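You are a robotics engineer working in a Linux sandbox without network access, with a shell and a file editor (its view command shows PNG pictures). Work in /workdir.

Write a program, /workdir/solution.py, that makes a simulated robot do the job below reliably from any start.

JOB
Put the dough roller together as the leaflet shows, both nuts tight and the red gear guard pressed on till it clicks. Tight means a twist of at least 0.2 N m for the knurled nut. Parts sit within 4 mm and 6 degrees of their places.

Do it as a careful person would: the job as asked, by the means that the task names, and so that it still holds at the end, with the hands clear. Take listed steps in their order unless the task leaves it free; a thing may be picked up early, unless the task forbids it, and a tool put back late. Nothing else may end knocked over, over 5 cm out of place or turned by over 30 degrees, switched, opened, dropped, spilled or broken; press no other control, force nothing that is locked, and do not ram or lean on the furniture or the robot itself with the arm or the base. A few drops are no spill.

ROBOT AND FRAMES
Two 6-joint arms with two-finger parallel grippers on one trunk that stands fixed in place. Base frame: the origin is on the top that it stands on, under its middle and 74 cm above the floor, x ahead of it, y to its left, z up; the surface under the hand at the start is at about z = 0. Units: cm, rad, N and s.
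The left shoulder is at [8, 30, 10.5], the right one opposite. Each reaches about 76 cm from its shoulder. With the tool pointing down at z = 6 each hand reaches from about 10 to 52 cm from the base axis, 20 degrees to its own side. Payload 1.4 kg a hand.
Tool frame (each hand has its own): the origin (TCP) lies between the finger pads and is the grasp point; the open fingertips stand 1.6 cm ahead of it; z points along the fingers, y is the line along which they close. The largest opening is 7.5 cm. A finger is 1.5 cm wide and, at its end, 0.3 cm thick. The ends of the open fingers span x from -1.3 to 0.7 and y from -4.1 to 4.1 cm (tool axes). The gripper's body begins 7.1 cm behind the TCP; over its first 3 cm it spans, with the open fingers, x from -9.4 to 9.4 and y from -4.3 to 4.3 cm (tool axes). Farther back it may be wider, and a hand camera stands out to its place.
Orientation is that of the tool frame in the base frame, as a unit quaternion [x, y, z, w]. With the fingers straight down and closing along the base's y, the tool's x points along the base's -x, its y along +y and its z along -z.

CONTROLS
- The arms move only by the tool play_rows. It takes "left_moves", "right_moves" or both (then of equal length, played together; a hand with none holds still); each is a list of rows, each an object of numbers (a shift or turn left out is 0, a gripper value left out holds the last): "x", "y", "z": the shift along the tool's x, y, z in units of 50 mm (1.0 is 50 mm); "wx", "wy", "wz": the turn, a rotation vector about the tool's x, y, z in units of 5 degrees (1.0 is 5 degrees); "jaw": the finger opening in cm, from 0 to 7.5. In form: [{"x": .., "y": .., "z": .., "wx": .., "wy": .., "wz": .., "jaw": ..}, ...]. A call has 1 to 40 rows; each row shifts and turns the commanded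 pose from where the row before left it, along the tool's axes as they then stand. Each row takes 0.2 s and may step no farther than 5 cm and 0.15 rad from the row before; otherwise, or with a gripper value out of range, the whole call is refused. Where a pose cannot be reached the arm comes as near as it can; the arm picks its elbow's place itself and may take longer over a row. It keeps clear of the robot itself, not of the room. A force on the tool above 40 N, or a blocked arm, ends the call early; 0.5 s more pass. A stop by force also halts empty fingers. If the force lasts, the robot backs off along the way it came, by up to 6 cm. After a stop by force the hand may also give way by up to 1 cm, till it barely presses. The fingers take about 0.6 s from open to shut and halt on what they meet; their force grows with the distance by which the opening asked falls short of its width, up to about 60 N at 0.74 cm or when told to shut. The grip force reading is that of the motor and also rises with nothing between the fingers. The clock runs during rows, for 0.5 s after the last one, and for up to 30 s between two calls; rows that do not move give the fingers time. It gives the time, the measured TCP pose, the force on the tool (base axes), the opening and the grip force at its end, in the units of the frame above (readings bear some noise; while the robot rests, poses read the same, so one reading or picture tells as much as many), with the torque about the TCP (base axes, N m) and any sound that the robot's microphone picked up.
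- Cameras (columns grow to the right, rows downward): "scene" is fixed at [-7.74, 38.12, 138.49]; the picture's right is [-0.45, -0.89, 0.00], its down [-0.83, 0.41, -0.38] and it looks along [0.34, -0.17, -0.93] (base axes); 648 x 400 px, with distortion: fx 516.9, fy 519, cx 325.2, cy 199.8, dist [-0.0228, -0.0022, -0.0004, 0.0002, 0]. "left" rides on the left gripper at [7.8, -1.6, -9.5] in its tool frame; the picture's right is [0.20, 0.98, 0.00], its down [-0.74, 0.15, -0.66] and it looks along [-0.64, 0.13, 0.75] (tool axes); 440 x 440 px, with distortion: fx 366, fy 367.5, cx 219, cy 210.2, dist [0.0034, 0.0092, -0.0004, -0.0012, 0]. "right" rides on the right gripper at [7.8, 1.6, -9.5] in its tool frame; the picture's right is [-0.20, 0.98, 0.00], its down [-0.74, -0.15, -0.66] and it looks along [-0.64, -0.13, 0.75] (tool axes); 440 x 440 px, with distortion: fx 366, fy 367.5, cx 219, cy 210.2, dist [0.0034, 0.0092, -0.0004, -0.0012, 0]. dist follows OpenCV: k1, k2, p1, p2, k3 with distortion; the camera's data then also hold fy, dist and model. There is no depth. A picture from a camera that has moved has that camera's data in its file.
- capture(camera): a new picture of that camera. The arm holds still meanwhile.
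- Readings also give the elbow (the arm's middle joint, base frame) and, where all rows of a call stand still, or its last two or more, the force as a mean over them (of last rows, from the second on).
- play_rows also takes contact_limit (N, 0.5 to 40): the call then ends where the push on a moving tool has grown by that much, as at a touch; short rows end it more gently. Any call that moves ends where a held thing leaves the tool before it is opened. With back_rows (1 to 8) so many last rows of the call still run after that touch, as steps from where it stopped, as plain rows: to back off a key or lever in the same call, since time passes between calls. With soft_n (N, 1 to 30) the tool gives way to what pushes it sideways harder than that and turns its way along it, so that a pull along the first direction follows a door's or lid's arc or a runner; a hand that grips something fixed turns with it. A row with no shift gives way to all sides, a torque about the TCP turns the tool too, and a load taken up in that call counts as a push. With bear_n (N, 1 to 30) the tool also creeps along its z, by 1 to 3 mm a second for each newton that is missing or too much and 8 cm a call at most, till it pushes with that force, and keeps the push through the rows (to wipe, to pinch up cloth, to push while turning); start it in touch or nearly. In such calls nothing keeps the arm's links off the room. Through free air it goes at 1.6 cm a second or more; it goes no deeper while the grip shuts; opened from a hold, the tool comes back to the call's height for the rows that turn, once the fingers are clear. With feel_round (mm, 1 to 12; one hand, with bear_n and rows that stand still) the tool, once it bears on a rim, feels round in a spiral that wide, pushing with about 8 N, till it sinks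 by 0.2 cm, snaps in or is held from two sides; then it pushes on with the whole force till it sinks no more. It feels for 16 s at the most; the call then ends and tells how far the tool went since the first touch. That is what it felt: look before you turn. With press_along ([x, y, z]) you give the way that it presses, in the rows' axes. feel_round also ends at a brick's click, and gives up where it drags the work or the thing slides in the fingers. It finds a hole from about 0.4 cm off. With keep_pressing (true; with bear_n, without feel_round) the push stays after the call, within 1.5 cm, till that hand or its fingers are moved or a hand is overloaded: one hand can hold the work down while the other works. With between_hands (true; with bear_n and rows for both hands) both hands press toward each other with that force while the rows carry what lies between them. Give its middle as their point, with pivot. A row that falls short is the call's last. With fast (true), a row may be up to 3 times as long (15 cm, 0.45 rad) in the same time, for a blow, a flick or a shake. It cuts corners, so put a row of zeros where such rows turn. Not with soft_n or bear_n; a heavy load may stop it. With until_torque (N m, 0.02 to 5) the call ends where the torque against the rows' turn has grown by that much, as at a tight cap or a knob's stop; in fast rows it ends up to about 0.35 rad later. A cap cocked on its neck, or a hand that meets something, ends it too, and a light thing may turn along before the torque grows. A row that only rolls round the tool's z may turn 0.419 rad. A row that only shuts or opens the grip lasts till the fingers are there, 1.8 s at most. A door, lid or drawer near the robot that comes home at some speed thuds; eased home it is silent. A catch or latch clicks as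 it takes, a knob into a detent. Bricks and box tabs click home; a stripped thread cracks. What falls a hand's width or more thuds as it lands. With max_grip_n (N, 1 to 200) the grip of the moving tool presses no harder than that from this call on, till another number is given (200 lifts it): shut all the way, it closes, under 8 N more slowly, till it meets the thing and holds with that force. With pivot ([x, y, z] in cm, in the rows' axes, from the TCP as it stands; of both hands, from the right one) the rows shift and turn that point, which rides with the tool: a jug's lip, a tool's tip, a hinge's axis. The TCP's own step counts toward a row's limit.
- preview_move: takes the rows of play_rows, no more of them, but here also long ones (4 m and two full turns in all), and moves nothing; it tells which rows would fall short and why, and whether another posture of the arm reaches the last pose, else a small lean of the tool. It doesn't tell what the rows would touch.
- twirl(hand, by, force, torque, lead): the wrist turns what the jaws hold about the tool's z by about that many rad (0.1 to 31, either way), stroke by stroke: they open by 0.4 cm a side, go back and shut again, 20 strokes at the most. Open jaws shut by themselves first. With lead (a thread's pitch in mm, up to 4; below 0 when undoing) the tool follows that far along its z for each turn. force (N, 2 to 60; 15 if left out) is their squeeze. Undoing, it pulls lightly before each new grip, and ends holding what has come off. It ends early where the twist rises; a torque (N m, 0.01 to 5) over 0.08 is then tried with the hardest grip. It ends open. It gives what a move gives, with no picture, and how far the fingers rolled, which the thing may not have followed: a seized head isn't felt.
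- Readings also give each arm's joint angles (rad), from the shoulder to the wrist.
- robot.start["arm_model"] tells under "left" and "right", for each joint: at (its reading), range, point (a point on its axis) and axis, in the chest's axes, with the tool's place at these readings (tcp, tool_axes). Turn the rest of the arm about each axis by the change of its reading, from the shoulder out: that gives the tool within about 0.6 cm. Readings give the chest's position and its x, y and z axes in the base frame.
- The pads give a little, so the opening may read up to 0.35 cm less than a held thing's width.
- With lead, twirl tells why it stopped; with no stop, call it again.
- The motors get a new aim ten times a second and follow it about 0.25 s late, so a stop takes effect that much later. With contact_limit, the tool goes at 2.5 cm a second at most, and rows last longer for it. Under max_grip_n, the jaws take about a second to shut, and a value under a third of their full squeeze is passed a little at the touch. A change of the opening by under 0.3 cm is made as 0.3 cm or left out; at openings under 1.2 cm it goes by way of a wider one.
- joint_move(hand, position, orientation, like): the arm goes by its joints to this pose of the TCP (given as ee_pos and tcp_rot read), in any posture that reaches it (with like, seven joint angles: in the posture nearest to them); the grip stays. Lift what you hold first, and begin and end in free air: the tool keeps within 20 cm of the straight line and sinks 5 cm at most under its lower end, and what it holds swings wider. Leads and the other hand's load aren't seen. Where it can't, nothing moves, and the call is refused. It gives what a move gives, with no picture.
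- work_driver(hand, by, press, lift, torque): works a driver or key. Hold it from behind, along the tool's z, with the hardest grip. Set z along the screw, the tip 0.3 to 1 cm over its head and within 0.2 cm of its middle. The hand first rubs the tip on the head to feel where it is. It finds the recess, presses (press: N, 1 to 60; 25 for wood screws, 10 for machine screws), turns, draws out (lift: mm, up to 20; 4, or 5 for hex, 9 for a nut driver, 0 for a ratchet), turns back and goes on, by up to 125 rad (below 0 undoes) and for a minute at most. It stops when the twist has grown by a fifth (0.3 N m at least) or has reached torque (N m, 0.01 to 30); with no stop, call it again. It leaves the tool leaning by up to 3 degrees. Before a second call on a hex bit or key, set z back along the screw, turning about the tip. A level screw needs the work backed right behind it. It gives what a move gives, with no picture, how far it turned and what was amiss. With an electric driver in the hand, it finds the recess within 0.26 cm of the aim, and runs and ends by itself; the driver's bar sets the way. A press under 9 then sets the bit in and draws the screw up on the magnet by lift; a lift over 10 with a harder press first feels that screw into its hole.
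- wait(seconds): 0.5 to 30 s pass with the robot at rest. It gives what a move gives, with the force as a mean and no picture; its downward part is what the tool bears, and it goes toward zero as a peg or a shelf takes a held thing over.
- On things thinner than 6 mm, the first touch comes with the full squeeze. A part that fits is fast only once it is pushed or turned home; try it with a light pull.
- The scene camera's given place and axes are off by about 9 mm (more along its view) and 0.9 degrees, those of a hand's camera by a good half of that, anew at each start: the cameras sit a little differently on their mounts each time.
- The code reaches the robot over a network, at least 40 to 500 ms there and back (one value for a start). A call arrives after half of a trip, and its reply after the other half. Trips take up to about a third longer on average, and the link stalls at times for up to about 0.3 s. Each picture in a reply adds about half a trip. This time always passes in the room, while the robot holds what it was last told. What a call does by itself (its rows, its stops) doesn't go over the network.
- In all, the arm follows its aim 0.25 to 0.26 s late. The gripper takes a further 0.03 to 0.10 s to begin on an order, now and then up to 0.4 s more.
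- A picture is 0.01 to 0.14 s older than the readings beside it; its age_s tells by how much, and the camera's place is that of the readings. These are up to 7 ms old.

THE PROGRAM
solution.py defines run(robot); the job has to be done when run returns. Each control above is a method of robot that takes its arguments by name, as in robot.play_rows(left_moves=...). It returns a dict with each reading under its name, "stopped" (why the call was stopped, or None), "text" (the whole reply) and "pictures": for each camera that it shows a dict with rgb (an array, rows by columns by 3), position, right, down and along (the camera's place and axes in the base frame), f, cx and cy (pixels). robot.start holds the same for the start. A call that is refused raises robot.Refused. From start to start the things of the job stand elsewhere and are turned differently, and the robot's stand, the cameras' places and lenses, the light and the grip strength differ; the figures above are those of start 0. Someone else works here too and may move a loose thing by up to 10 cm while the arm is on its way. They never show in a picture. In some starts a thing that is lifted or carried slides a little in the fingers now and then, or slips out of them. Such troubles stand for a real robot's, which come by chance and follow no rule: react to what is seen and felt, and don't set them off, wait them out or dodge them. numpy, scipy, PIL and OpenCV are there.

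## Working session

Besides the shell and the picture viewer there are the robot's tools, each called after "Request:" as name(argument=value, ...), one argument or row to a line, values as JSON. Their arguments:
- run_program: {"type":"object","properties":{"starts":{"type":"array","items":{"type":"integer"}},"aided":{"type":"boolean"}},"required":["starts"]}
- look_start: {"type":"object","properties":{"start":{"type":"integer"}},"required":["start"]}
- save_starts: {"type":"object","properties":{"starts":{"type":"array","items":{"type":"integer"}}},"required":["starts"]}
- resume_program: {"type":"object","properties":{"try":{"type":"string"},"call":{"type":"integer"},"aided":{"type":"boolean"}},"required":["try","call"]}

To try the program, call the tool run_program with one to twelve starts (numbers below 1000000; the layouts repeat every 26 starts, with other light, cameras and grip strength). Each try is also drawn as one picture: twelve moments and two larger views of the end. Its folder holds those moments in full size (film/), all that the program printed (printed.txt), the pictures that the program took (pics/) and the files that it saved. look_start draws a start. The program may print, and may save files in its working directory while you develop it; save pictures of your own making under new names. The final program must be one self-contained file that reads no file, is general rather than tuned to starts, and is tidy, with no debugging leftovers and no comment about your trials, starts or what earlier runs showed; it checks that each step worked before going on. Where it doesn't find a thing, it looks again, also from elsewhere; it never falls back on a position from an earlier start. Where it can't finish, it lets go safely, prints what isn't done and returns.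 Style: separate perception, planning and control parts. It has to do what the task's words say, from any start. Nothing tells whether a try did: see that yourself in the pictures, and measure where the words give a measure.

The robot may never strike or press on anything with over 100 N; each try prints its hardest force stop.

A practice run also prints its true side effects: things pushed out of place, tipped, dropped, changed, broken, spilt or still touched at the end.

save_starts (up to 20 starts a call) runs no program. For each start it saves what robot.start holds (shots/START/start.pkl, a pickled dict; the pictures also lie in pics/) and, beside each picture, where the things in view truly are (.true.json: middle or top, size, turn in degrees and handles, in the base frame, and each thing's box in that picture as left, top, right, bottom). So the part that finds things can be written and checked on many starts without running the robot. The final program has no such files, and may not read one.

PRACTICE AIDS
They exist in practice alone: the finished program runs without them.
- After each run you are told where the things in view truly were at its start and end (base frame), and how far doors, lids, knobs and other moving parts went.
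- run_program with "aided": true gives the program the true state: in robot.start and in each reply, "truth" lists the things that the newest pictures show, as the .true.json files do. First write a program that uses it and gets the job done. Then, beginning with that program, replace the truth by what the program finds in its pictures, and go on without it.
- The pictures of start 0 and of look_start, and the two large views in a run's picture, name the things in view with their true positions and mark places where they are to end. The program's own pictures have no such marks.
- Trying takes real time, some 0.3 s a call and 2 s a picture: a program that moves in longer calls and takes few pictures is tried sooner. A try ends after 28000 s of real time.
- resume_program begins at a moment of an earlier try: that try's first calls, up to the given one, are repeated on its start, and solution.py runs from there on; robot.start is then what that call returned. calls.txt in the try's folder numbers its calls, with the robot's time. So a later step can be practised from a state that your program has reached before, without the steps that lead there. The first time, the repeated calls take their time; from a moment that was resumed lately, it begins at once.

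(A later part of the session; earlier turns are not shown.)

```bash
cd /workdir; cat src/h_space.py src/i_grips.py
```

```text
# ======================================================================================
# Planning: free space and paths
# ======================================================================================

def skin(solids, spacing):
    """Points spread over the outside of solids."""
    points = []
    for solid in solids:
        low, high = solid.low, solid.high
        ahead_low, ahead_high = np.roll(low, -1, 0), np.roll(high, -1, 0)
        patches = list(zip(low, ahead_low, high, ahead_high))
        for end in (low, high):
            patches += [(a, b, end.mean(0), end.mean(0)) for a, b in zip(end, np.roll(end, -1, 0))]
        for a, b, c, d in patches:
            u, v = (np.linspace(0, 1, int(np.linalg.norm(e) / spacing * 2) + 2) for e in (b - a, c - a))
            u, v = u[:, None, None], v[None, :, None]
            points.append(((a + u * (b - a)) * (1 - v) + (c + u * (d - c)) * v).reshape(-1, 3))
    points = np.vstack(points)
    points = points[np.min([solid.depth(points) for solid in solids], 0) > -0.05]
    outermost = np.argsort(-np.linalg.norm(points - points.mean(0), axis=1), kind='stable')
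    first = np.unique(np.floor(points[outermost] / spacing), axis=0, return_index=True)[1]
    return np.vstack([points[outermost[first]]] + [solid.corners for solid in solids if not solid.smooth])


@functools.lru_cache(200)
def hand_skin(side, opening, spacing):
    return skin(hand_solids(side, opening), spacing)


@functools.lru_cache(2)
def hand_outline(side):
    """The outermost corners of the hand behind its fingers."""
    corners = np.vstack([solid.corners for solid in hand_solids(side, 4.0)])
    corners = corners[corners[:, 2] < -2]
    return corners[ConvexHull(corners).vertices]


@functools.lru_cache(50)
def part_skin(kind, spacing):
    return skin(kind.shape.solids, spacing)


class Space:
    """Obstacles, as groups of solids, and how far points stay from them."""

    FAR = 3.0

    def __init__(self, groups):
        self.groups = []
        for solids in groups:
            bounds = np.array([[solid.corners.min(0), solid.corners.max(0)] for solid in solids]) + [[-self.FAR], [self.FAR]]
            self.groups.append((bounds[:, 0].min(0), bounds[:, 1].max(0), list(zip(solids, bounds))))

    def gaps(self, points):
        """For each cloud of points (the last axis but one), its least distance from an obstacle."""
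        flat = points.reshape(-1, 3)
        gap, low, high = np.full(len(flat), self.FAR), flat.min(0), flat.max(0)
        for group_low, group_high, members in self.groups:
            if (group_low < high).all() and (group_high > low).all():
                near = np.flatnonzero(((flat > group_low) & (flat < group_high)).all(1))
                some = flat[near]
                for solid, (solid_low, solid_high) in members if len(near) else ():
                    inside = ((some > solid_low) & (some < solid_high)).all(1)
                    gap[near[inside]] = np.minimum(gap[near[inside]], solid.depth(some[inside]))
        return gap.reshape(points.shape[:-1]).min(-1)


def placed(points, poses):
    """A cloud of points at each of several poses."""
    poses = np.asarray(poses)
    return points @ np.swapaxes(poses[..., :3, :3], -1, -2) + poses[..., None, :3, 3]


SPHERE = unit(np.array([v for v in itertools.product((-1, 0, 1), repeat=3) if np.abs(v).sum() in (1, 3)], float))


class Surroundings:
    """How far one arm, with what it holds, stays from the table, the things there and to come, and the rest of the robot."""

    def __init__(self, world, side, without=(), alone=False, to_come=()):
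        self.world, self.side, self.hold = world, side, world.holds[side]
        things = [thing.bulk for thing in (*world.things, *to_come) if thing not in without and not world.is_held(thing)]
        arms = [] if alone else [arm_solids(other_side(side), world.postures[other_side(side)], FULL_OPENING)]
        self.space = Space(things + arms + [MAST[:1], FEET.solids + COLUMNS])

    def gaps(self, postures, opening, spacing=0.9, loaded=True, floor=0.0):
        points = hand_skin(self.side, round(opening, 1), spacing)
        if self.hold and loaded:
            points = np.vstack([points, apply(self.hold.pose, part_skin(self.hold.thing.kind, spacing))])
        hand = placed(points, self.world.calibration.true_tool(self.side, postures))
        joints = chain(self.side, postures)[1]
        shares = np.array([0.7, 1, 1.2, 1.4, 1.6, 1.8, 2, 2.5, 3])
        link = np.minimum(shares.astype(int), 2)
        axis = joints[:, link] + (shares - link)[:, None] * (joints[:, link + 1] - joints[:, link])
        arm = (axis[:, :, None] + 4.0 * SPHERE).reshape(len(postures), -1, 3)
        upper, offset = unit(joints[:, 1:2] - joints[:, :1]), hand[:, ::4] - joints[:, :1]
        offset -= np.clip((offset * upper).sum(-1, keepdims=True), 0, UPPER_ARM) * upper
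        return np.min([self.space.gaps(hand), self.space.gaps(arm), hand[..., 2].min(-1) - floor,
                       np.linalg.norm(offset, axis=-1).min(-1) - 5.0], 0)


def eased(world, side, T, about=None, leeway_wanted=0.04):
    """The posture for the tool pose T, leant outward about a point by as little as lets the arm reach it."""
    about = T[:3, 3] if about is None else about
    axis = unit(np.cross(about - shoulder(side), UP))
    poses = np.array([pose(about, rot_of(axis * a * DEG)) @ shifted(T, -about) for a in range(0, 62, 2)])
    postures = world.calibration.posture(side, poses)
    within = np.flatnonzero(leeway(postures) > leeway_wanted)
    return postures[within[0]] if len(within) else None


LEVERS = np.array([45.0, 45.0, 35.0, 24.0, 18.0, 11.0])


def travel_between(a, b):
    """About how far the hand's parts move between two postures."""
    return np.linalg.norm((a - b) * LEVERS, axis=-1)


def find_path(world, side, goal, opening):
    """Postures that lead to the goal along straight lines in joint space, well clear of everything."""
    around, start, random = Surroundings(world, side), world.postures[side], np.random.default_rng(0)
    ends = np.array([start, goal])
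    end_gaps, end_tools = around.gaps(ends, opening), world.calibration.true_tool(side, ends)
    raised = [eased(world, side, shifted(T, UP * height)) for T in end_tools for height in (2, 4, 7, 11, 16)]
    anchors = np.array([start, goal] + [q for q in raised if q is not None])

    def clear(postures, margin, growth):
        gone = travel_between(postures[:, None], ends).clip(0.5) - 0.5
        return around.gaps(postures, opening) >= np.minimum(margin, (end_gaps - 0.15 + growth * gone).min(1))

    for count, margin, growth in ((40, 2.2, 0.2), (120, 1.5, 0.08), (250, 0.8, 0.02)):
        a, b = anchors[random.integers(len(anchors), size=(2, count))]
        nodes = a + random.random((count, 1)) * (b - a) + random.normal(size=(count, 6)) * [0.2, 0.25, 0.25, 0.25, 0.15, 0.25]
        nodes = np.vstack([anchors[2:], nodes.clip(JOINT_RANGE[:, 0] + 0.05, JOINT_RANGE[:, 1] - 0.05)])
        nodes = np.vstack([ends, nodes[clear(nodes, margin, growth) & (tool_at(side, nodes)[:, 2, 2] < -0.2)]])
        lengths, checked = travel_between(nodes[:, None], nodes) + 2.0, set()
        while len(checked) < 2 * count:
            before = dijkstra(lengths, indices=1, return_predecessors=True)[1]
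            route = [0]
            while route[-1] > 1 or len(route) == 1:
                route.append(before[route[-1]])
            if route[-1] < 0:
                break
            for i, j in zip(route, route[1:]):
                if frozenset((i, j)) not in checked:
                    checked.add(frozenset((i, j)))
                    if not clear(np.linspace(nodes[i], nodes[j], int(lengths[i, j] / 1.6) + 3), margin, growth).all():
                        lengths[i, j] = lengths[j, i] = np.inf
                        break
            else:
                return nodes[route[1:]]
    raise Setback('no free path for the %s arm' % side)


def parking(world, side, outward):
    """A folded posture, turned by about the given angle toward the arm's own side, that is clear of everything."""
    angles = outward * SIDES[side] + np.array([0, -10, 10, -20, 20, -35, -50, -70, -90]) * DEG * SIDES[side]
    postures = posture_for(side, np.array([pose(shoulder(side) + [22 * np.cos(a), 22 * np.sin(a), 13.5], pointing(a, 25 * DEG))
                                           for a in angles]))
    return postures[Surroundings(world, side, alone=True).gaps(postures, FULL_OPENING).argmax()]


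def viewpoints(world, side, mount, target, ranges, count, opening=FULL_OPENING):
    """Postures, clear of everything, from which the hand's camera has a point well in view; the nearest first."""
    random, tries = np.random.default_rng(len(world.calibration.views)), 600
    bearing = np.arctan2(*(target - shoulder(side))[1::-1])
    R = (turns(2, bearing + random.uniform(-0.6, 0.6, tries)) @ DOWN @ turns(1, -random.uniform(-0.15, 0.9, tries))
         @ turns(2, random.uniform(-1.9, 1.9, tries)))
    tools = np.tile(np.eye(4), (tries, 1, 1))
    seen = apply(mount, random.uniform(*ranges, (tries, 1)) * unit(np.array([0, -0.22, 1])))
    tools[:, :3, :3], tools[:, :3, 3] = R, target - np.einsum('nij,nj->ni', R, seen)
    postures = world.calibration.posture(side, tools)
    postures = postures[(leeway(postures) > 0.06) & ((R @ mount[:3, 2])[:, 2] < -0.55)]
    postures = postures[np.argsort(travel_between(postures, world.postures[side]))][:count * 30]
    if len(postures):
        postures = postures[Surroundings(world, side).gaps(postures, opening) >= Space.FAR - 0.1]
    return postures


# ======================================================================================
# Planning: grips, and stops on the table where no single grip will do
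# ======================================================================================

APPROACH = 3.2
TIGHT_GAP, EASY_GAP = 0.8, 1.8


def backed_off(T, distance=APPROACH):
    """The tool drawn back upward, along the faces of the fingers."""
    return shifted(T, distance * unit(UP - T[2, 1] * T[:3, 1]))


def opened(width, gap):
    return min(FULL_OPENING, width + gap)


@functools.lru_cache(20)
def turning_grips(kind):
    """Those of a kind's turning grips in which it stays clear of the palm and the camera."""
    return [grip for grip in kind.turning if all(
        kind.shape.depth(apply(grip.pose, hand_skin(side, round(opened(grip.width, EASY_GAP), 1), 0.9))).min() > 0.3 for side in SIDES)]


@dataclass(eq=False)
class Hop:
    """One carry of a thing, toward a step's seat or to it: the thing's pose before and after, as the grip takes it,
    and the cost of all the carries that it needs."""
    thing: Thing
    step: Step
    side: str
    grip: Grip
    start: np.ndarray
    goal: np.ndarray
    final: bool
    cost: float


class GripPlanner:
    """Finds the cheapest chain of carries that brings a thing to a step's seat. The places of a chain are where the
    thing is, its seat, and stops on the table. Each has a pose in which the thing is taken and one in which it is left;
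    they differ where it is left aslant, to settle by itself."""

    START, SEAT = 0, 1
    TAKE, LEAVE = 0, 1
    HOP_COST, DEAD_END = 2.5, 100.0

    def __init__(self, world, thing, step, dislike=lambda side, grip: 0, must_stop=False):
        self.world, self.thing, self.step, self.kind = world, thing, step, thing.kind
        to_come = world.due_before(self.kind)
        self.must_stop = must_stop or bool(to_come)
        self.upright = self.kind.is_upright(thing.pose)
        self.grips = [(side, grip) for side in SIDES for grip in self.kind.grips + ([] if self.upright else turning_grips(self.kind))]
        self.grips += [(side, Grip(inv(hold.pose), hold.width, 0.0)) for side, hold in world.holds.items() if hold and hold.thing is thing]
        self.dislike = np.array([self.HOP_COST + grip.cost + dislike(side, grip) for side, grip in self.grips])
        self.now = self.surroundings()
        self.later = self.surroundings(to_come=to_come) if to_come else self.now
        self.twins, self.checked = np.array(self.kind.twins), set()
        self.seat_way = [world.frame.pose[:3, :3] @ shift for shift in step.way]
        self.places = np.array([[thing.pose] * 2, [world.frame.pose @ step.seat] * 2])
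        self.costs = np.full((2, 2, len(self.grips), len(self.twins)), np.inf)
        self.costs[self.SEAT, self.LEAVE] = self.reach_costs(self.places[1:, 0], self.seat_way)[0]
        if world.is_held(thing):
            self.costs[self.START, self.TAKE, -1, 0] = 0
            self.checked.add((self.START, self.TAKE, len(self.grips) - 1, 0))
        else:
            self.costs[self.START, self.TAKE] = self.reach_costs(self.places[:1, 0], [APPROACH * UP], min(0, thing.lowest))[0]

    def surroundings(self, without=(), to_come=()):
        return {side: Surroundings(self.world, side, [self.thing, *without], True, to_come) for side in SIDES}

    def reach_costs(self, poses, way, floor=0.0):
        """For each of the thing's poses, each grip and each twin, how awkward it is for the arm; infinite if impossible."""
        tools = poses[:, None, None] @ (self.twins[None] @ np.array([grip.pose for _, grip in self.grips])[:, None])
        costs = np.full(tools.shape[:3], np.inf)
        for side in SIDES:
            out = np.linalg.norm(tools[..., :2, 3] - shoulder(side)[:2], axis=-1)
            likely = np.array([name == side for name, _ in self.grips])[:, None] & (tools[..., 2, 2] < 0.1) & (out < 72)
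            T = tools[likely]
            low = [(T[:, 2, :3] @ points.T).min(-1) + T[:, 2, 3] - floor for points in (hand_outline(side), fingers(3.0).corners)]
            likely[likely] = (low[0] > 0.3) & (low[1] > -0.3)
            T = tools[likely]
            postures = np.array([self.world.calibration.posture(side, pose(shift) @ T) for shift in [0 * UP] + way])
            room, stretched = leeway(postures).min(0), np.maximum(0, 40 * DEG - postures[0, :, 2]) / (20 * DEG)
            cost = 4 * np.maximum(0, 0.2 - room) + 2 * T[:, 2, 1] ** 2 + stretched ** 2
            costs[likely] = np.where(room > 0.045, cost + (np.maximum(0, np.abs(out[likely] - 30) - 10) / 20) ** 2, np.inf)
        return costs

    def room(self, around, place, action, index, twin):
        """How much room the hand has to spare when it takes or leaves the thing at a place."""
        side, grip = self.grips[index]
        T = self.places[place, action] @ self.twins[twin] @ grip.pose
        tools = [T, backed_off(T, APPROACH / 2), backed_off(T)]
        if place == self.SEAT:
            tools = [T] + [shifted(T, share * shift) for shift in self.seat_way for share in (0.5, 1)]
        postures = self.world.calibration.posture(side, np.array(tools))
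        if leeway(postures).min() < 0.02:
            return -np.inf
        gaps = around[side].gaps(postures, opened(grip.width, TIGHT_GAP), 0.35, loaded=False, floor=-np.inf)
        return gaps.min() - (0.08 if place == self.SEAT else 0.15)

    def room_to_take(self, around, enough):
        """The most room that any grip has where the thing lies, up to what is enough."""
        best, costs = -np.inf, self.costs[self.START, self.TAKE] + self.dislike[:, None]
        for flat in np.argsort(costs, None)[:np.isfinite(costs).sum()]:
            best = max(best, self.room(around, self.START, self.TAKE, *np.unravel_index(flat, costs.shape)))
            if best >= enough:
                return enough
        return best

    def add_stops(self, count):
        """Adds free places on the table at which the thing can be put down and gripped anew."""
        random, shape, spots = np.random.default_rng(len(self.places)), self.kind.shape, self.world.spots
        rests = self.kind.rests[:1] if self.upright else self.kind.rests[:1] * 3 + self.kind.rests
        slants = [np.eye(3)] + ([] if self.upright or shape.radius > 5 else [turn(s * 15 * DEG) for turn in (rot_x, rot_y) for s in BOTH])
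        pairs = np.array([[rest] + lying(shape, slant @ rest[:3, :3]) for rest in rests for slant in slants])
        spots = spots[depth_within(self.world.outline, spots) > shape.radius + 5]
        stops = np.array([flat_pose(*spot[:2], random.uniform(-np.pi, np.pi)) @ pairs[random.integers(len(pairs))]
                          for spot in spots[random.integers(len(spots), size=4 * count)]])
        stops = stops[self.later['left'].space.gaps(placed(part_skin(self.kind, 1.5), stops[:, 0])) >= 2.5][:count]
        if len(stops):
            take = self.reach_costs(stops[:, self.TAKE], [APPROACH * UP])
            leave = self.reach_costs(stops[:, self.LEAVE], [APPROACH * UP]) if len(slants) > 1 else take
            way = sum(np.linalg.norm(stops[:, 0, :2, 3] - end[:2, 3], axis=1) for end in self.places[:2, 0]) / 100
            self.places = np.vstack([self.places, stops])
            self.costs = np.vstack([self.costs, np.stack([take, leave + way[:, None, None]], 1)])

    def cheapest(self, costs):
        """The cheapest chain, clear or not, as its cost and its carries (grip, from place, to place). One that does
        not get to the seat costs DEAD_END more."""
        take, leave = costs[:, self.TAKE] + self.dislike, costs[:, self.LEAVE]
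        onward = [self.DEAD_END * (np.arange(len(take)) != self.SEAT)]
        for _ in range(3):
            onward.append(np.minimum(onward[-1], (take + (leave + onward[-1][:, None]).min(0)).min(1)))
        place, total, chain = self.START, None, []
        for ahead in onward[::-1]:
            options = take[place] + leave + ahead[:, None]
            if self.must_stop and not chain:
                options[self.SEAT] = np.inf
            to, index = np.unravel_index(options.argmin(), options.shape)
            chain.append((index, place, to))
            place, total = to, total or options.min()
            if to == self.SEAT or total >= self.DEAD_END:
                break
        return total, chain

    def first_hop(self):
        """The first carry of the cheapest chain for which the hand has room throughout."""
        least = self.costs.min(-1)
        while True:
            total, chain = self.cheapest(least)
            if not np.isfinite(total):
                return None
            uses = [(place, action, index, self.costs[place, action, index].argmin())
                    for index, *places in chain for action, place in enumerate(places)]
            for use in uses:
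                if use not in self.checked and self.room(self.now if use[0] == self.START else self.later, *use) < 0:
                    self.costs[use] = np.inf
                    least[use[:3]] = self.costs[use[:3]].min()
                    break
                self.checked.add(use)
            else:
                start, goal = (self.places[place, action] @ self.twins[twin] for place, action, _, twin in uses[:2])
                return Hop(self.thing, self.step, *self.grips[uses[0][2]], start, goal, uses[1][0] == self.SEAT, total)


def best_hop(planners):
    """The best first carry that any of the planners finds, looking for stops on the table only if they are needed."""
    for count, good_enough in ((0, 2 * GripPlanner.HOP_COST + 0.8), (200, 12.0), (600, np.inf)):
        for planner in planners if count else ():
            planner.add_stops(count)
        hop = min(filter(None, (planner.first_hop() for planner in planners)), key=lambda hop: hop.cost, default=None)
        if hop and hop.cost < good_enough:
            break
    return hop


def about_to_be_shut_in(world):
    """A loose part that can be gripped now, but hardly once the parts that come before it are on the frame."""
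    for thing in world.loose():
        if np.linalg.norm(thing.middle - world.frame.middle) < 30 and world.due_before(thing.kind):
            planner = GripPlanner(world, thing, world.open_steps(thing.kind)[0])
            later = planner.room_to_take(planner.later, 0.4)
            if later < 0.4 and planner.room_to_take(planner.now, 0.6) > max(0, later + 0.1):
                return thing
    return None


def crowding(world, thing):
    """A loose part that leaves the hand no room to grip the thing."""
    planner = GripPlanner(world, thing, world.open_steps(thing.kind)[0])
    near = [other for other in world.loose() if other is not thing and np.linalg.norm(other.middle - thing.middle) < 20]
    near.sort(key=lambda other: np.linalg.norm(other.middle - thing.middle))
    return next((other for other in near if planner.room_to_take(planner.surroundings([other]), 0.1) > 0), None)


def widest_opening(world, side, thing, T, width):
    """How far the fingers may be open on their way down to the tool pose T."""
    postures = world.calibration.posture(side, np.array([T, backed_off(T, APPROACH / 2)]))
    around = Surroundings(world, side, [thing], alone=True)
    for gap in (EASY_GAP, (EASY_GAP + TIGHT_GAP) / 2):
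        if leeway(postures).min() > 0 and around.gaps(postures, opened(width, gap), 0.35, floor=-1).min() > 0.3:
            return opened(width, gap)
    return opened(width, TIGHT_GAP)


def lifted_gaps(thing, others, heights):
    """How far a thing stays from others when it is lifted by each of the heights."""
    poses = [shifted(thing.pose, UP * height) for height in heights]
    return Space([other.bulk for other in others if other is not thing]).gaps(placed(part_skin(thing.kind, 0.5), poses))


def lying_on(world, thing):
    """A loose part that would come along or fall if the thing were lifted."""
    return next((other for other in world.loose() if lifted_gaps(thing, [other], np.arange(0.7, 4, 0.3)).min() < -0.12), None)


def lift_to_clear(world, thing):
    """How far a thing has to be lifted straight up to be free of the frame and all else."""
    heights = np.arange(APPROACH - 0.3, 10)
    return heights[(lifted_gaps(thing, world.things, heights) > 0.35).argmax()]


def circling(world, side, nut, T, place):
    """The tool's poses round a nut's axis, clockwise from T, and at which of them the arm can be."""
    tools = np.array([turned(T, place, a) for a in np.arange(60) * -6 * DEG])
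    postures = world.calibration.posture(side, tools)
    fine = leeway(postures) > 0.05
    if fine.any():
        around = Surroundings(world, side, [nut], alone=True)
        fine[fine] = around.gaps(postures[fine], opened(NUT_WIDTH, TIGHT_GAP), 0.5, loaded=False) > 0.15
    return tools, fine


def longest_stroke(world, side, nut):
    """The tool's poses, counted from the nut's place, for the longest clockwise stroke that a grip allows."""
    best, best_score, place = [], -np.inf, nut.pose[:3, 3]
    for grip in NUT.grips:
        tools, fine = circling(world, side, nut, pose(place) @ grip.pose, place)
        for first in np.flatnonzero(fine & ~np.roll(fine, 1)):
            count = np.roll(fine, -first).argmin()
            if count - 2 * grip.cost > best_score:
                best, best_score = pose(-place) @ np.roll(tools, -first, 0)[:count], count - 2 * grip.cost
    return best
```

```bash
cd /workdir; cat src/j_arms.py src/k_scout.py; echo ------------OLD; cat old/k_job.py
```

```text
# ======================================================================================
# Control: moving the arms
# ======================================================================================

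def row_for(step):
    return dict(zip(('x', 'y', 'z', 'wx', 'wy', 'wz'), map(float, np.r_[step[:3] / 5, step[3:] / (5 * DEG)])))


def rows_between(A, B):
    shift, turn = distance(A, B)
    poses = [blend(A, B, t) for t in np.linspace(0, 1, int(max(shift / 4.8, turn / 0.145)) + 2)]
    return [row_for(step_to(a, b)) for a, b in zip(poses, poses[1:])]


def paced(count):
    """Shares of a way of `count` full steps, with shorter steps at both ends."""
    rows = int(np.ceil(count)) + 3
    steps = np.minimum(np.minimum(np.arange(1, rows + 1), np.arange(rows, 0, -1)), 3.0)
    return np.cumsum(steps) / steps.sum()


class Arms:
    """Moves the arms. Every move starts from the measured pose, so an error left by one is made good by the next."""

    def __init__(self, robot, world):
        self.robot, self.world, self.read, self.asked, self.forces, self.sounds = robot, world, {}, {}, {}, ''
        self.take(robot.start)

    def take(self, reply):
        self.sounds += str(reply.get('heard') or '')
        for side in SIDES:
            self.world.openings[side], self.forces[side] = reply[side + '_opening'], np.array(reply[side + '_contact_force'])
            self.note(side, pose(reply[side + '_ee_pos'], Rotation.from_quat(reply[side + '_tcp_rot']).as_matrix()))

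    def note(self, side, read):
        self.read[side], self.world.postures[side] = read, posture_for(side, read)
        self.world.refresh()

    def send(self, side, rows, **options):
        try:
            reply = self.robot.play_rows(**{side + '_moves': rows}, **options)
        except self.robot.Refused as refusal:
            raise Setback('a move was refused: %s' % refusal)
        self.take(reply)
        hold = self.world.holds[side]
        if hold and self.world.openings[side] < min(0.4 * hold.width, 0.5):
            self.world.drop(side)
            raise Lost('the %s slipped out of the fingers' % hold.thing.kind.name)
        return reply

    def play(self, side, poses, jaw=None, pressing=False, **options):
        """Takes the tool through poses, given as they are to read. Returns why it stopped early, if it did.
        After `pressing`, or where the arm fell short, the next move starts from the last pose asked."""
        start = self.asked.pop(side, self.read[side])
        rows = [row for a, b in zip([start] + poses, poses) for row in rows_between(a, b)]
        if jaw is not None:
            rows[0]['jaw'] = float(jaw)
        for k in range(0, len(rows), 40):
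            reply = self.send(side, rows[k:k + 40], **options)
            if reply['stopped']:
                return reply['stopped']
        if pressing or any('out of reach' in key for key in reply):
            self.asked[side] = poses[-1]
        return None

    def set_jaw(self, side, opening, **options):
        self.send(side, [{'jaw': float(opening)}, {}], **options)

    def shut_on(self, side, width, squeeze=200):
        """Shuts the fingers. Returns whether they have met something of this width."""
        self.set_jaw(side, 0, max_grip_n=squeeze)
        return max(width - 0.55, 0.4 * width) < self.world.openings[side] < width + 0.3

    def follow(self, side, postures, jaw=None):
        """Goes along straight lines in joint space."""
        poses = []
        for a, b in zip([self.world.postures[side], *postures], postures):
            tools = tool_at(side, np.linspace(a, b, 9))
            shift, turn = 8 * np.max([distance(*pair) for pair in zip(tools, tools[1:])], 0)
            poses += list(tool_at(side, a + paced(max(shift / 3.5, turn / 0.13))[:, None] * (b - a)))
        return self.play(side, poses, jaw)

    def is_at(self, side, posture):
        shift, turn = distance(self.read[side], tool_at(side, posture))
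        return shift < 1.5 and turn < 4 * DEG

    def travel(self, side, goal, jaw=None):
        """Goes to a posture by a free path."""
        if goal is None:
            raise Setback('the %s arm does not reach' % side)
        for _ in range(3):
            stopped = self.follow(side, find_path(self.world, side, goal, max(self.world.openings[side], jaw or 0)), jaw)
            if stopped:
                raise Setback('the %s arm was stopped: %s' % (side, stopped))
            if self.is_at(side, goal):
                return
        raise Setback('the %s arm fell short' % side)

    def travel_to(self, side, T, jaw=None):
        self.travel(side, eased(self.world, side, T), jaw)

    def park(self, side, outward=65 * DEG):
        goal = parking(self.world, side, outward)
        if not self.is_at(side, goal):
            self.travel(side, goal)

    def reading_for(self, side, T):
        posture = self.world.calibration.posture(side, T)
        if leeway(posture) < -0.04:
            raise Setback('the %s arm does not reach' % side)
        return tool_at(side, posture)

    def glide(self, side, T, pace=1.5, jaw=None, **options):
        """Goes to a true pose in a straight line, by `pace` cm a row at most."""
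        start, goal = self.read[side], self.reading_for(side, T)
        shift, turn = distance(start, goal)
        count = int(max(shift / pace, turn / 0.07)) + 1
        return self.play(side, [blend(start, goal, (k + 1) / count) for k in range(count)], jaw, **options)

    def rise(self, side, height):
        """Draws the tool back upward, leaning it where the arm would not reach otherwise."""
        goal = eased(self.world, side, backed_off(self.world.tool(side), height), 0.01)
        if goal is not None:
            self.glide(side, self.world.calibration.true_tool(side, goal))

    def through(self, side, poses, **options):
        return self.play(side, [self.reading_for(side, T) for T in poses], **options)

    def feel_to(self, side, T, limit, pace=0.5):
        """Glides until something stops the tool. The joints' friction can feign a touch, so it tries again while it gets on."""
        for attempt in range(5):
            before = self.world.tool(side)
            if not self.glide(side, T, pace, contact_limit=limit):
                return True
            if attempt and distance(before, self.world.tool(side))[0] < 0.2:
                break
        return False

    def tap(self, side, T, depth, stir=0.0):
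        """Shakes the joints' friction off just above the pose T, then sinks below it by `depth`. With `stir` it goes on
        in a spiral that wide, so that a part that has landed beside its hole finds it."""
        fading, share = np.linspace(0.9, 0, 10), np.linspace(0, 1, 21 if stir else 1)[1:]
        shifts = [(0, 0, 0.3)] * 2 + [(0.55 * f * np.cos(14 * f), 0.55 * f * np.sin(14 * f), 0.3) for f in fading]
        shifts += [(0, 0, z) for z in np.linspace(0.3, -depth, 8)[1:]]
        shifts += [(stir * min(1, 2 * s, 6 - 6 * s) * np.cos(18 * s), stir * min(1, 2 * s, 6 - 6 * s) * np.sin(18 * s), -depth) for s in share]
        top = self.reading_for(side, T)
        return self.play(side, [shifted(top, shift) for shift in shifts], pressing=True)

    def press(self, side, depth):
        """Asks the tool to go lower than it was last asked to; against something firm, that makes it press harder."""
        return self.play(side, [shifted(self.asked.get(side, self.read[side]), -UP * depth)], pressing=True)

    def unload(self, side):
        """Stops pressing, and stays where the tool is."""
        if side in self.asked:
            self.play(side, [self.read[side]])


# ======================================================================================
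# Control: looking for things
# ======================================================================================

SURVEY_ANGLES = (65 * DEG, 20 * DEG, 105 * DEG)


def sits(kind, off):
    """Whether a part with this pose in its seat's axes is in its place."""
    corners = kind.shape.corners
    moved = apply(off, corners) - corners
    return np.linalg.norm(moved.mean(0)) < 0.45 and np.linalg.norm(moved, axis=1).max() < 0.75


class Scout:
    """Moves the arms so that the cameras show what is needed. One arm works at a time, while the other is parked."""

    def __init__(self, world, arms, sight):
        self.world, self.arms, self.sight, self.overview = world, arms, sight, sight.overview
        self.working, self.searched = None, []

    def stand_back(self, outward=SURVEY_ANGLES[0]):
        for side in sorted(SIDES, key=lambda side: side != self.working):
            self.arms.park(side, outward)

    def take_stock(self):
        self.sight.overlook()
        self.overview.take_stock()

    def survey(self):
        """Finds what is on the table, moving the arms out of the fixed camera's way."""
        self.overview.take_stock()
        for side in SIDES:
            self.arms.rise(side, max(0, 20 - self.world.tool(side)[2, 3]))
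        for angle in SURVEY_ANGLES:
            self.stand_back(angle)
            self.world.things.clear()
            self.take_stock()
            if not any(kind.grips or kind is FRAME for kind in self.world.missing()):
                break

    def view(self, target, sides, used=()):
        """Brings the camera of one of these arms to where it shows a point, away from the postures used before.
        Returns that arm's side, or None."""
        for ranges, side in itertools.product(((20, 30), (30, 50), (45, 75)), sides):
            postures = viewpoints(self.world, side, self.sight.mounts[side], target, ranges, len(used))
            postures = [q for q in postures if all(travel_between(q, other) > 14 for other in used)]
            if postures:
                self.arms.park(other_side(side))
                self.working = side
                self.arms.travel(side, postures[0])
                return side
        return None

    def views(self, target, sides, count):
        """Goes to one view of a point after the other, and yields the side of the arm that has it."""
        used = []
        while len(used) < count and (side := self.view(target, sides, used)):
            used.append(self.world.postures[side])
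            yield side

    def nearer_first(self, point):
        return sorted(SIDES, key=lambda side: np.linalg.norm(point - shoulder(side)))

    def take_over(self, side):
        """Lets an arm work. The first time, it looks at the frame from a few places to learn how its readings are off."""
        self.arms.park(other_side(side))
        self.working, calibration = side, self.world.calibration
        for _ in () if calibration.count(side) else self.views(self.world.frame.middle, [side], 7):
            self.sight.frame_in(self.sight.look(side))
            if calibration.count(side) >= 3:
                break

    def inspect(self, thing, hop):
        """Measures a loose part closely: from above the grip that is planned, or else from wherever it shows."""
        side = hop.side if hop else self.nearer_first(thing.middle)[0]
        self.take_over(side)
        above = eased(self.world, side, backed_off(hop.start @ hop.grip.pose, 7)) if hop else None
        if above is not None and Surroundings(self.world, side).gaps(above[None], FULL_OPENING)[0] > 0.8:
            self.arms.travel(side, above, max(4.0, opened(hop.grip.width, EASY_GAP)))
            if self.sight.recognise_around(side, thing):
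                return
        if not any(self.sight.recognise_around(side, thing) for _ in self.views(thing.middle, [side], 1)):
            self.overview.refuted.append(thing)
            self.overview.forget(thing)
            self.world.lose(thing)
            raise Lost('the %s is not where it was' % thing.kind.name)

    def confirm(self, side, step):
        """Checks that the part that has just been let go sits in its place."""
        thing, seen = self.world.seated[step], None
        for _ in itertools.chain([side], self.views(thing.middle, [side], 2)):
            off = self.sight.off_seat(side, step, thing)
            if off is not None:
                if sits(thing.kind, off):
                    return
                seen = off
        self.world.unseat(step)
        if seen is None:
            self.world.lose(thing)
            raise Lost('the %s is not to be seen on the frame' % thing.kind.name)
        thing.pose = self.world.seat(step) @ seen
        raise Setback('the %s does not sit in its place' % thing.kind.name)

    def find(self, kind):
        """Sees to it that a loose thing of this kind is known: by the fixed camera if it can, or else by the hands' cameras."""
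        for angle in SURVEY_ANGLES:
            if not self.world.loose(kind):
                self.stand_back(angle)
                self.take_stock()
        if not self.world.loose(kind) and not self.hunt(kind):
            self.overview.refuted.clear()
            raise Setback('no %s is to be found' % kind.name)

    def found_seated(self, step):
        """Looks whether a part that has gone astray has ended up in its place after all."""
        world, thing = self.world, Thing(step.kind, self.world.seat(step))
        for side in self.views(thing.middle, self.nearer_first(thing.middle), 2):
            off = self.sight.off_seat(side, step, thing, 0.5)
            if off is not None:
                thing.pose = world.seat(step) @ off
                world.things.append(thing)
                if sits(thing.kind, off) and not step.catch:
                    world.seated[step] = thing
                return True
        return False

    def hunt(self, kind):
        """Looks over the table with the hands' cameras: first where the fixed one cannot see, and where the part was lost."""
        world, spots = self.world, self.world.spots
        doubt = np.where(self.overview.shows(spots), 0.1, 1.0)
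        if kind in world.strayed:
            near_frame = world.frame and np.linalg.norm((world.strayed[kind] - world.frame.middle)[:2]) < 14
            if near_frame and any(self.found_seated(step) for step in world.open_steps(kind)):
                return True
            doubt *= 1 + 20 * np.exp(-np.linalg.norm((spots - world.strayed[kind])[:, :2], axis=1) / 8)
        close = cKDTree(spots).query_ball_point(spots, 7)
        for _ in range(8):
            for shown in self.searched:
                doubt[cKDTree(shown).query(spots)[0] < 0.1] *= 0.2
            target = np.argmax([doubt[some].sum() for some in close])
            self.searched = [spots[close[target]]]
            if side := self.view(spots[target], self.nearer_first(spots[target])):
                self.searched.append(spots[self.sight.search_with(side)])
                if world.loose(kind):
                    return True
        return False
------------OLD


# ======================================================================================
# The job
# ======================================================================================

SEATED = 0.25
NUT_SQUEEZE, NUT_TWIST = 40, 0.33


class Job:
    def __init__(self, robot):
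        self.world = World()
        self.arms = Arms(robot, self.world)
        self.sight = Sight(robot, self.world, self.arms)

    def travel(self, side, goal, jaw=None):
        if goal is None:
            raise Setback('the %s arm does not reach' % side)
        for _ in range(3):
            path = find_path(self.world, side, goal, max(self.world.openings[side], jaw or 0))
            stopped = self.arms.follow(side, path, jaw)
            if stopped:
                raise Setback('the %s arm was stopped: %s' % (side, stopped))
            if travel_between(self.world.postures[side], goal) < 1.5:
                return
        raise Setback('the %s arm fell short' % side)

    def travel_to(self, side, T, jaw=None):
        self.travel(side, eased(self.world, side, T), jaw)

    def park(self, side, outward=55 * DEG):
        goal = parking(self.world, side, outward)
        if travel_between(self.world.postures[side], goal) > 3:
            self.travel(side, goal)

    def calibrate(self, side):
        """Looks at the frame from a few places, to learn how the arm's readings are off."""
        world, used = self.world, []
        for _ in range(7):
            if world.calibration.count(side) >= 3:
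                return
            for ranges in ((22, 32), (30, 50), (45, 75)):
                postures = viewpoints(world, side, self.sight.mounts[side], world.frame.middle, ranges, 8)
                postures = [q for q in postures if all(travel_between(q, other) > 14 for other in used)]
                if postures:
                    used.append(postures[0])
                    self.travel(side, postures[0])
                    self.sight.frame_in(self.sight.look(side))
                    break

    def take_over(self, side):
        self.park(other_side(side))
        self.calibrate(side)

    def pick(self, thing, hop):
        world, side, grip = self.world, hop.side, hop.grip
        thing.pose = hop.start
        opening = opened(grip.width, EASY_GAP)
        for height, reach in ((7, 40), (APPROACH, 0)):
            self.travel_to(side, backed_off(thing.pose @ grip.pose, height), opening)
            if self.sight.thing_in(self.sight.look(side), thing, reach) < 0.4:
                raise Setback('the %s is not where it was' % thing.kind.name)
        T = thing.pose @ grip.pose
        self.arms.glide(side, backed_off(T, APPROACH - 0.3))
        self.arms.feel_to(side, T, 12)
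        if abs(self.arms.set_jaw(side, 0) - grip.width + 0.1) > 0.35:
            raise Setback('missed the %s' % thing.kind.name)
        world.holds[side] = Hold(thing, inv(world.tool(side)) @ thing.pose, grip.width)
        world.holds[side].pose[1, 3] = inv(grip.pose)[1, 3]
        self.arms.glide(side, shifted(world.tool(side), UP * (APPROACH - 0.3)))
        self.sight.held_in(self.sight.look(side))

    def let_go(self, side, retreat):
        hold = self.world.holds[side]
        self.arms.set_jaw(side, opened(hold.width, TIGHT_GAP))
        self.world.holds[side] = None
        self.arms.glide(side, backed_off(self.world.tool(side), retreat))

    def put_down(self, hop):
        world, side = self.world, hop.side
        T = hop.goal @ inv(world.holds[side].pose)
        self.travel_to(side, shifted(T, UP * APPROACH))
        self.sight.held_in(self.sight.look(side))
        T = hop.goal @ inv(world.holds[side].pose)
        self.arms.glide(side, shifted(T, UP * 0.8))
        self.arms.feel_to(side, shifted(T, UP * -0.5), 6, 0.25)
        self.let_go(side, APPROACH)

    def misplacement(self, side, place):
        """Looks at the held part and the frame. Returns the part's pose in the frame's axes and the tool's pose that puts it at `place`."""
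        picture = self.sight.look(side)
        self.sight.held_in(picture)
        frame, hold = self.sight.frame_in(picture), self.world.holds[side]
        frame = self.world.frame.pose if frame is None else frame
        return inv(frame) @ hold.thing.pose, frame @ place @ inv(hold.pose)

    def line_up(self, side, place, tolerance=0.3):
        for _ in range(4):
            now, T = self.misplacement(side, place)
            if np.linalg.norm((now - place)[:2, 3]) < tolerance and distance(now, place)[1] < 1.2 * DEG:
                break
            self.arms.glide(side, T)
        return T

    def sink(self, side, seat, height):
        """Lowers the held part from `height` above its seat into it. Friction leaves the hand off its aim by the same
        amount whenever it comes the same way, so the miss of one try is made good in the next."""
        world, hold = self.world, self.world.holds[side]
        aim = self.line_up(side, shifted(seat, UP * height))
        for attempt in range(16):
            self.arms.tap(side, aim, min(1.3, height + 0.5), 0.6 * (attempt % 3 == 2))
            now, T = self.misplacement(side, seat)
            if SEATED < (now - seat)[2, 3] < height - 0.7:
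                self.arms.feel_to(side, shifted(T, -UP * 0.5), 8, 0.4)
                now, T = self.misplacement(side, seat)
            left = (now - seat)[2, 3]
            if left < SEATED:
                return
            if left < height - 0.7:
                height = left + 0.4
                aim = shifted(T, UP * height)
            elif attempt % 3 != 2:
                here, there = hold.thing.pose, T @ hold.pose
                aim = flat_pose(*there[:2, 3], yaw_of(there @ inv(here))) @ shifted(aim, here[:3, 3] * [-1, -1, 0])
        raise Setback('the %s does not go in' % hold.thing.kind.name)

    def start_nut(self, side, seat, height):
        """Sets the held nut on its stud's smooth tip and gives it its first turn."""
        world, nut = self.world, self.world.holds[side].thing
        self.sink(side, shifted(seat, UP * NUT_PILOT), height - NUT_PILOT)
        tools, fine = circling(world, side, nut, shifted(world.tool(side), -UP * 0.4), (world.frame.pose @ seat)[:3, 3])
        fine[0] = True
        self.arms.through(side, tools[:np.r_[fine, False].argmin()])

    def seated_at(self, side, step):
        """Looks at a part that has been put on the frame. Returns its pose in the axes of its seat."""
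        world, thing = self.world, self.world.seated[step]
        picture = self.sight.look(side)
        frame = self.sight.frame_in(picture)
        seat = (world.frame.pose if frame is None else frame) @ step.seat
        thing.pose = shifted(seat, UP * world.slack.get(step, 0))
        if self.sight.thing_in(picture, thing) < 0.4:
            raise Setback('the %s is not to be seen on the frame' % thing.kind.name)
        return inv(seat) @ thing.pose

    def tighten(self, side, step):
        """Turns a nut down, stroke by stroke, until it has reached its seat and its twist stops a stroke at once."""
        world, opening = self.world, opened(NUT_WIDTH, TIGHT_GAP + 0.2)
        nut = world.seated[step]
        stroke = longest_stroke(world, side, nut)
        if len(stroke) < 8:
            raise Setback('no room to turn the nut')
        self.travel_to(side, backed_off(pose(nut.pose[:3, 3]) @ stroke[0], 2.2), opening)
        for _ in range(10 * 60 // len(stroke)):
            self.arms.glide(side, pose(nut.pose[:3, 3]) @ stroke[0])
            world.slack[step] = np.clip(self.seated_at(side, step)[2, 3], 0, NUT_PILOT + 0.2)
            world.refresh()
            tools = pose(nut.pose[:3, 3]) @ stroke
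            if abs(self.arms.set_jaw(side, 0, max_grip_n=NUT_SQUEEZE) - NUT_WIDTH) > 0.35:
                raise Setback('missed the nut on its stud')
            stopped = self.arms.through(side, tools[1:], until_torque=NUT_TWIST)
            reached = np.argmin([distance(T, world.tool(side))[1] for T in tools])
            self.arms.set_jaw(side, opening, max_grip_n=200)
            if stopped and reached < 5 and world.slack[step] < 0.3:
                del world.slack[step]
                self.arms.glide(side, backed_off(world.tool(side)))
                return
            self.arms.through(side, tools[reached::-1])
        raise Setback('the nut does not get tight')
```

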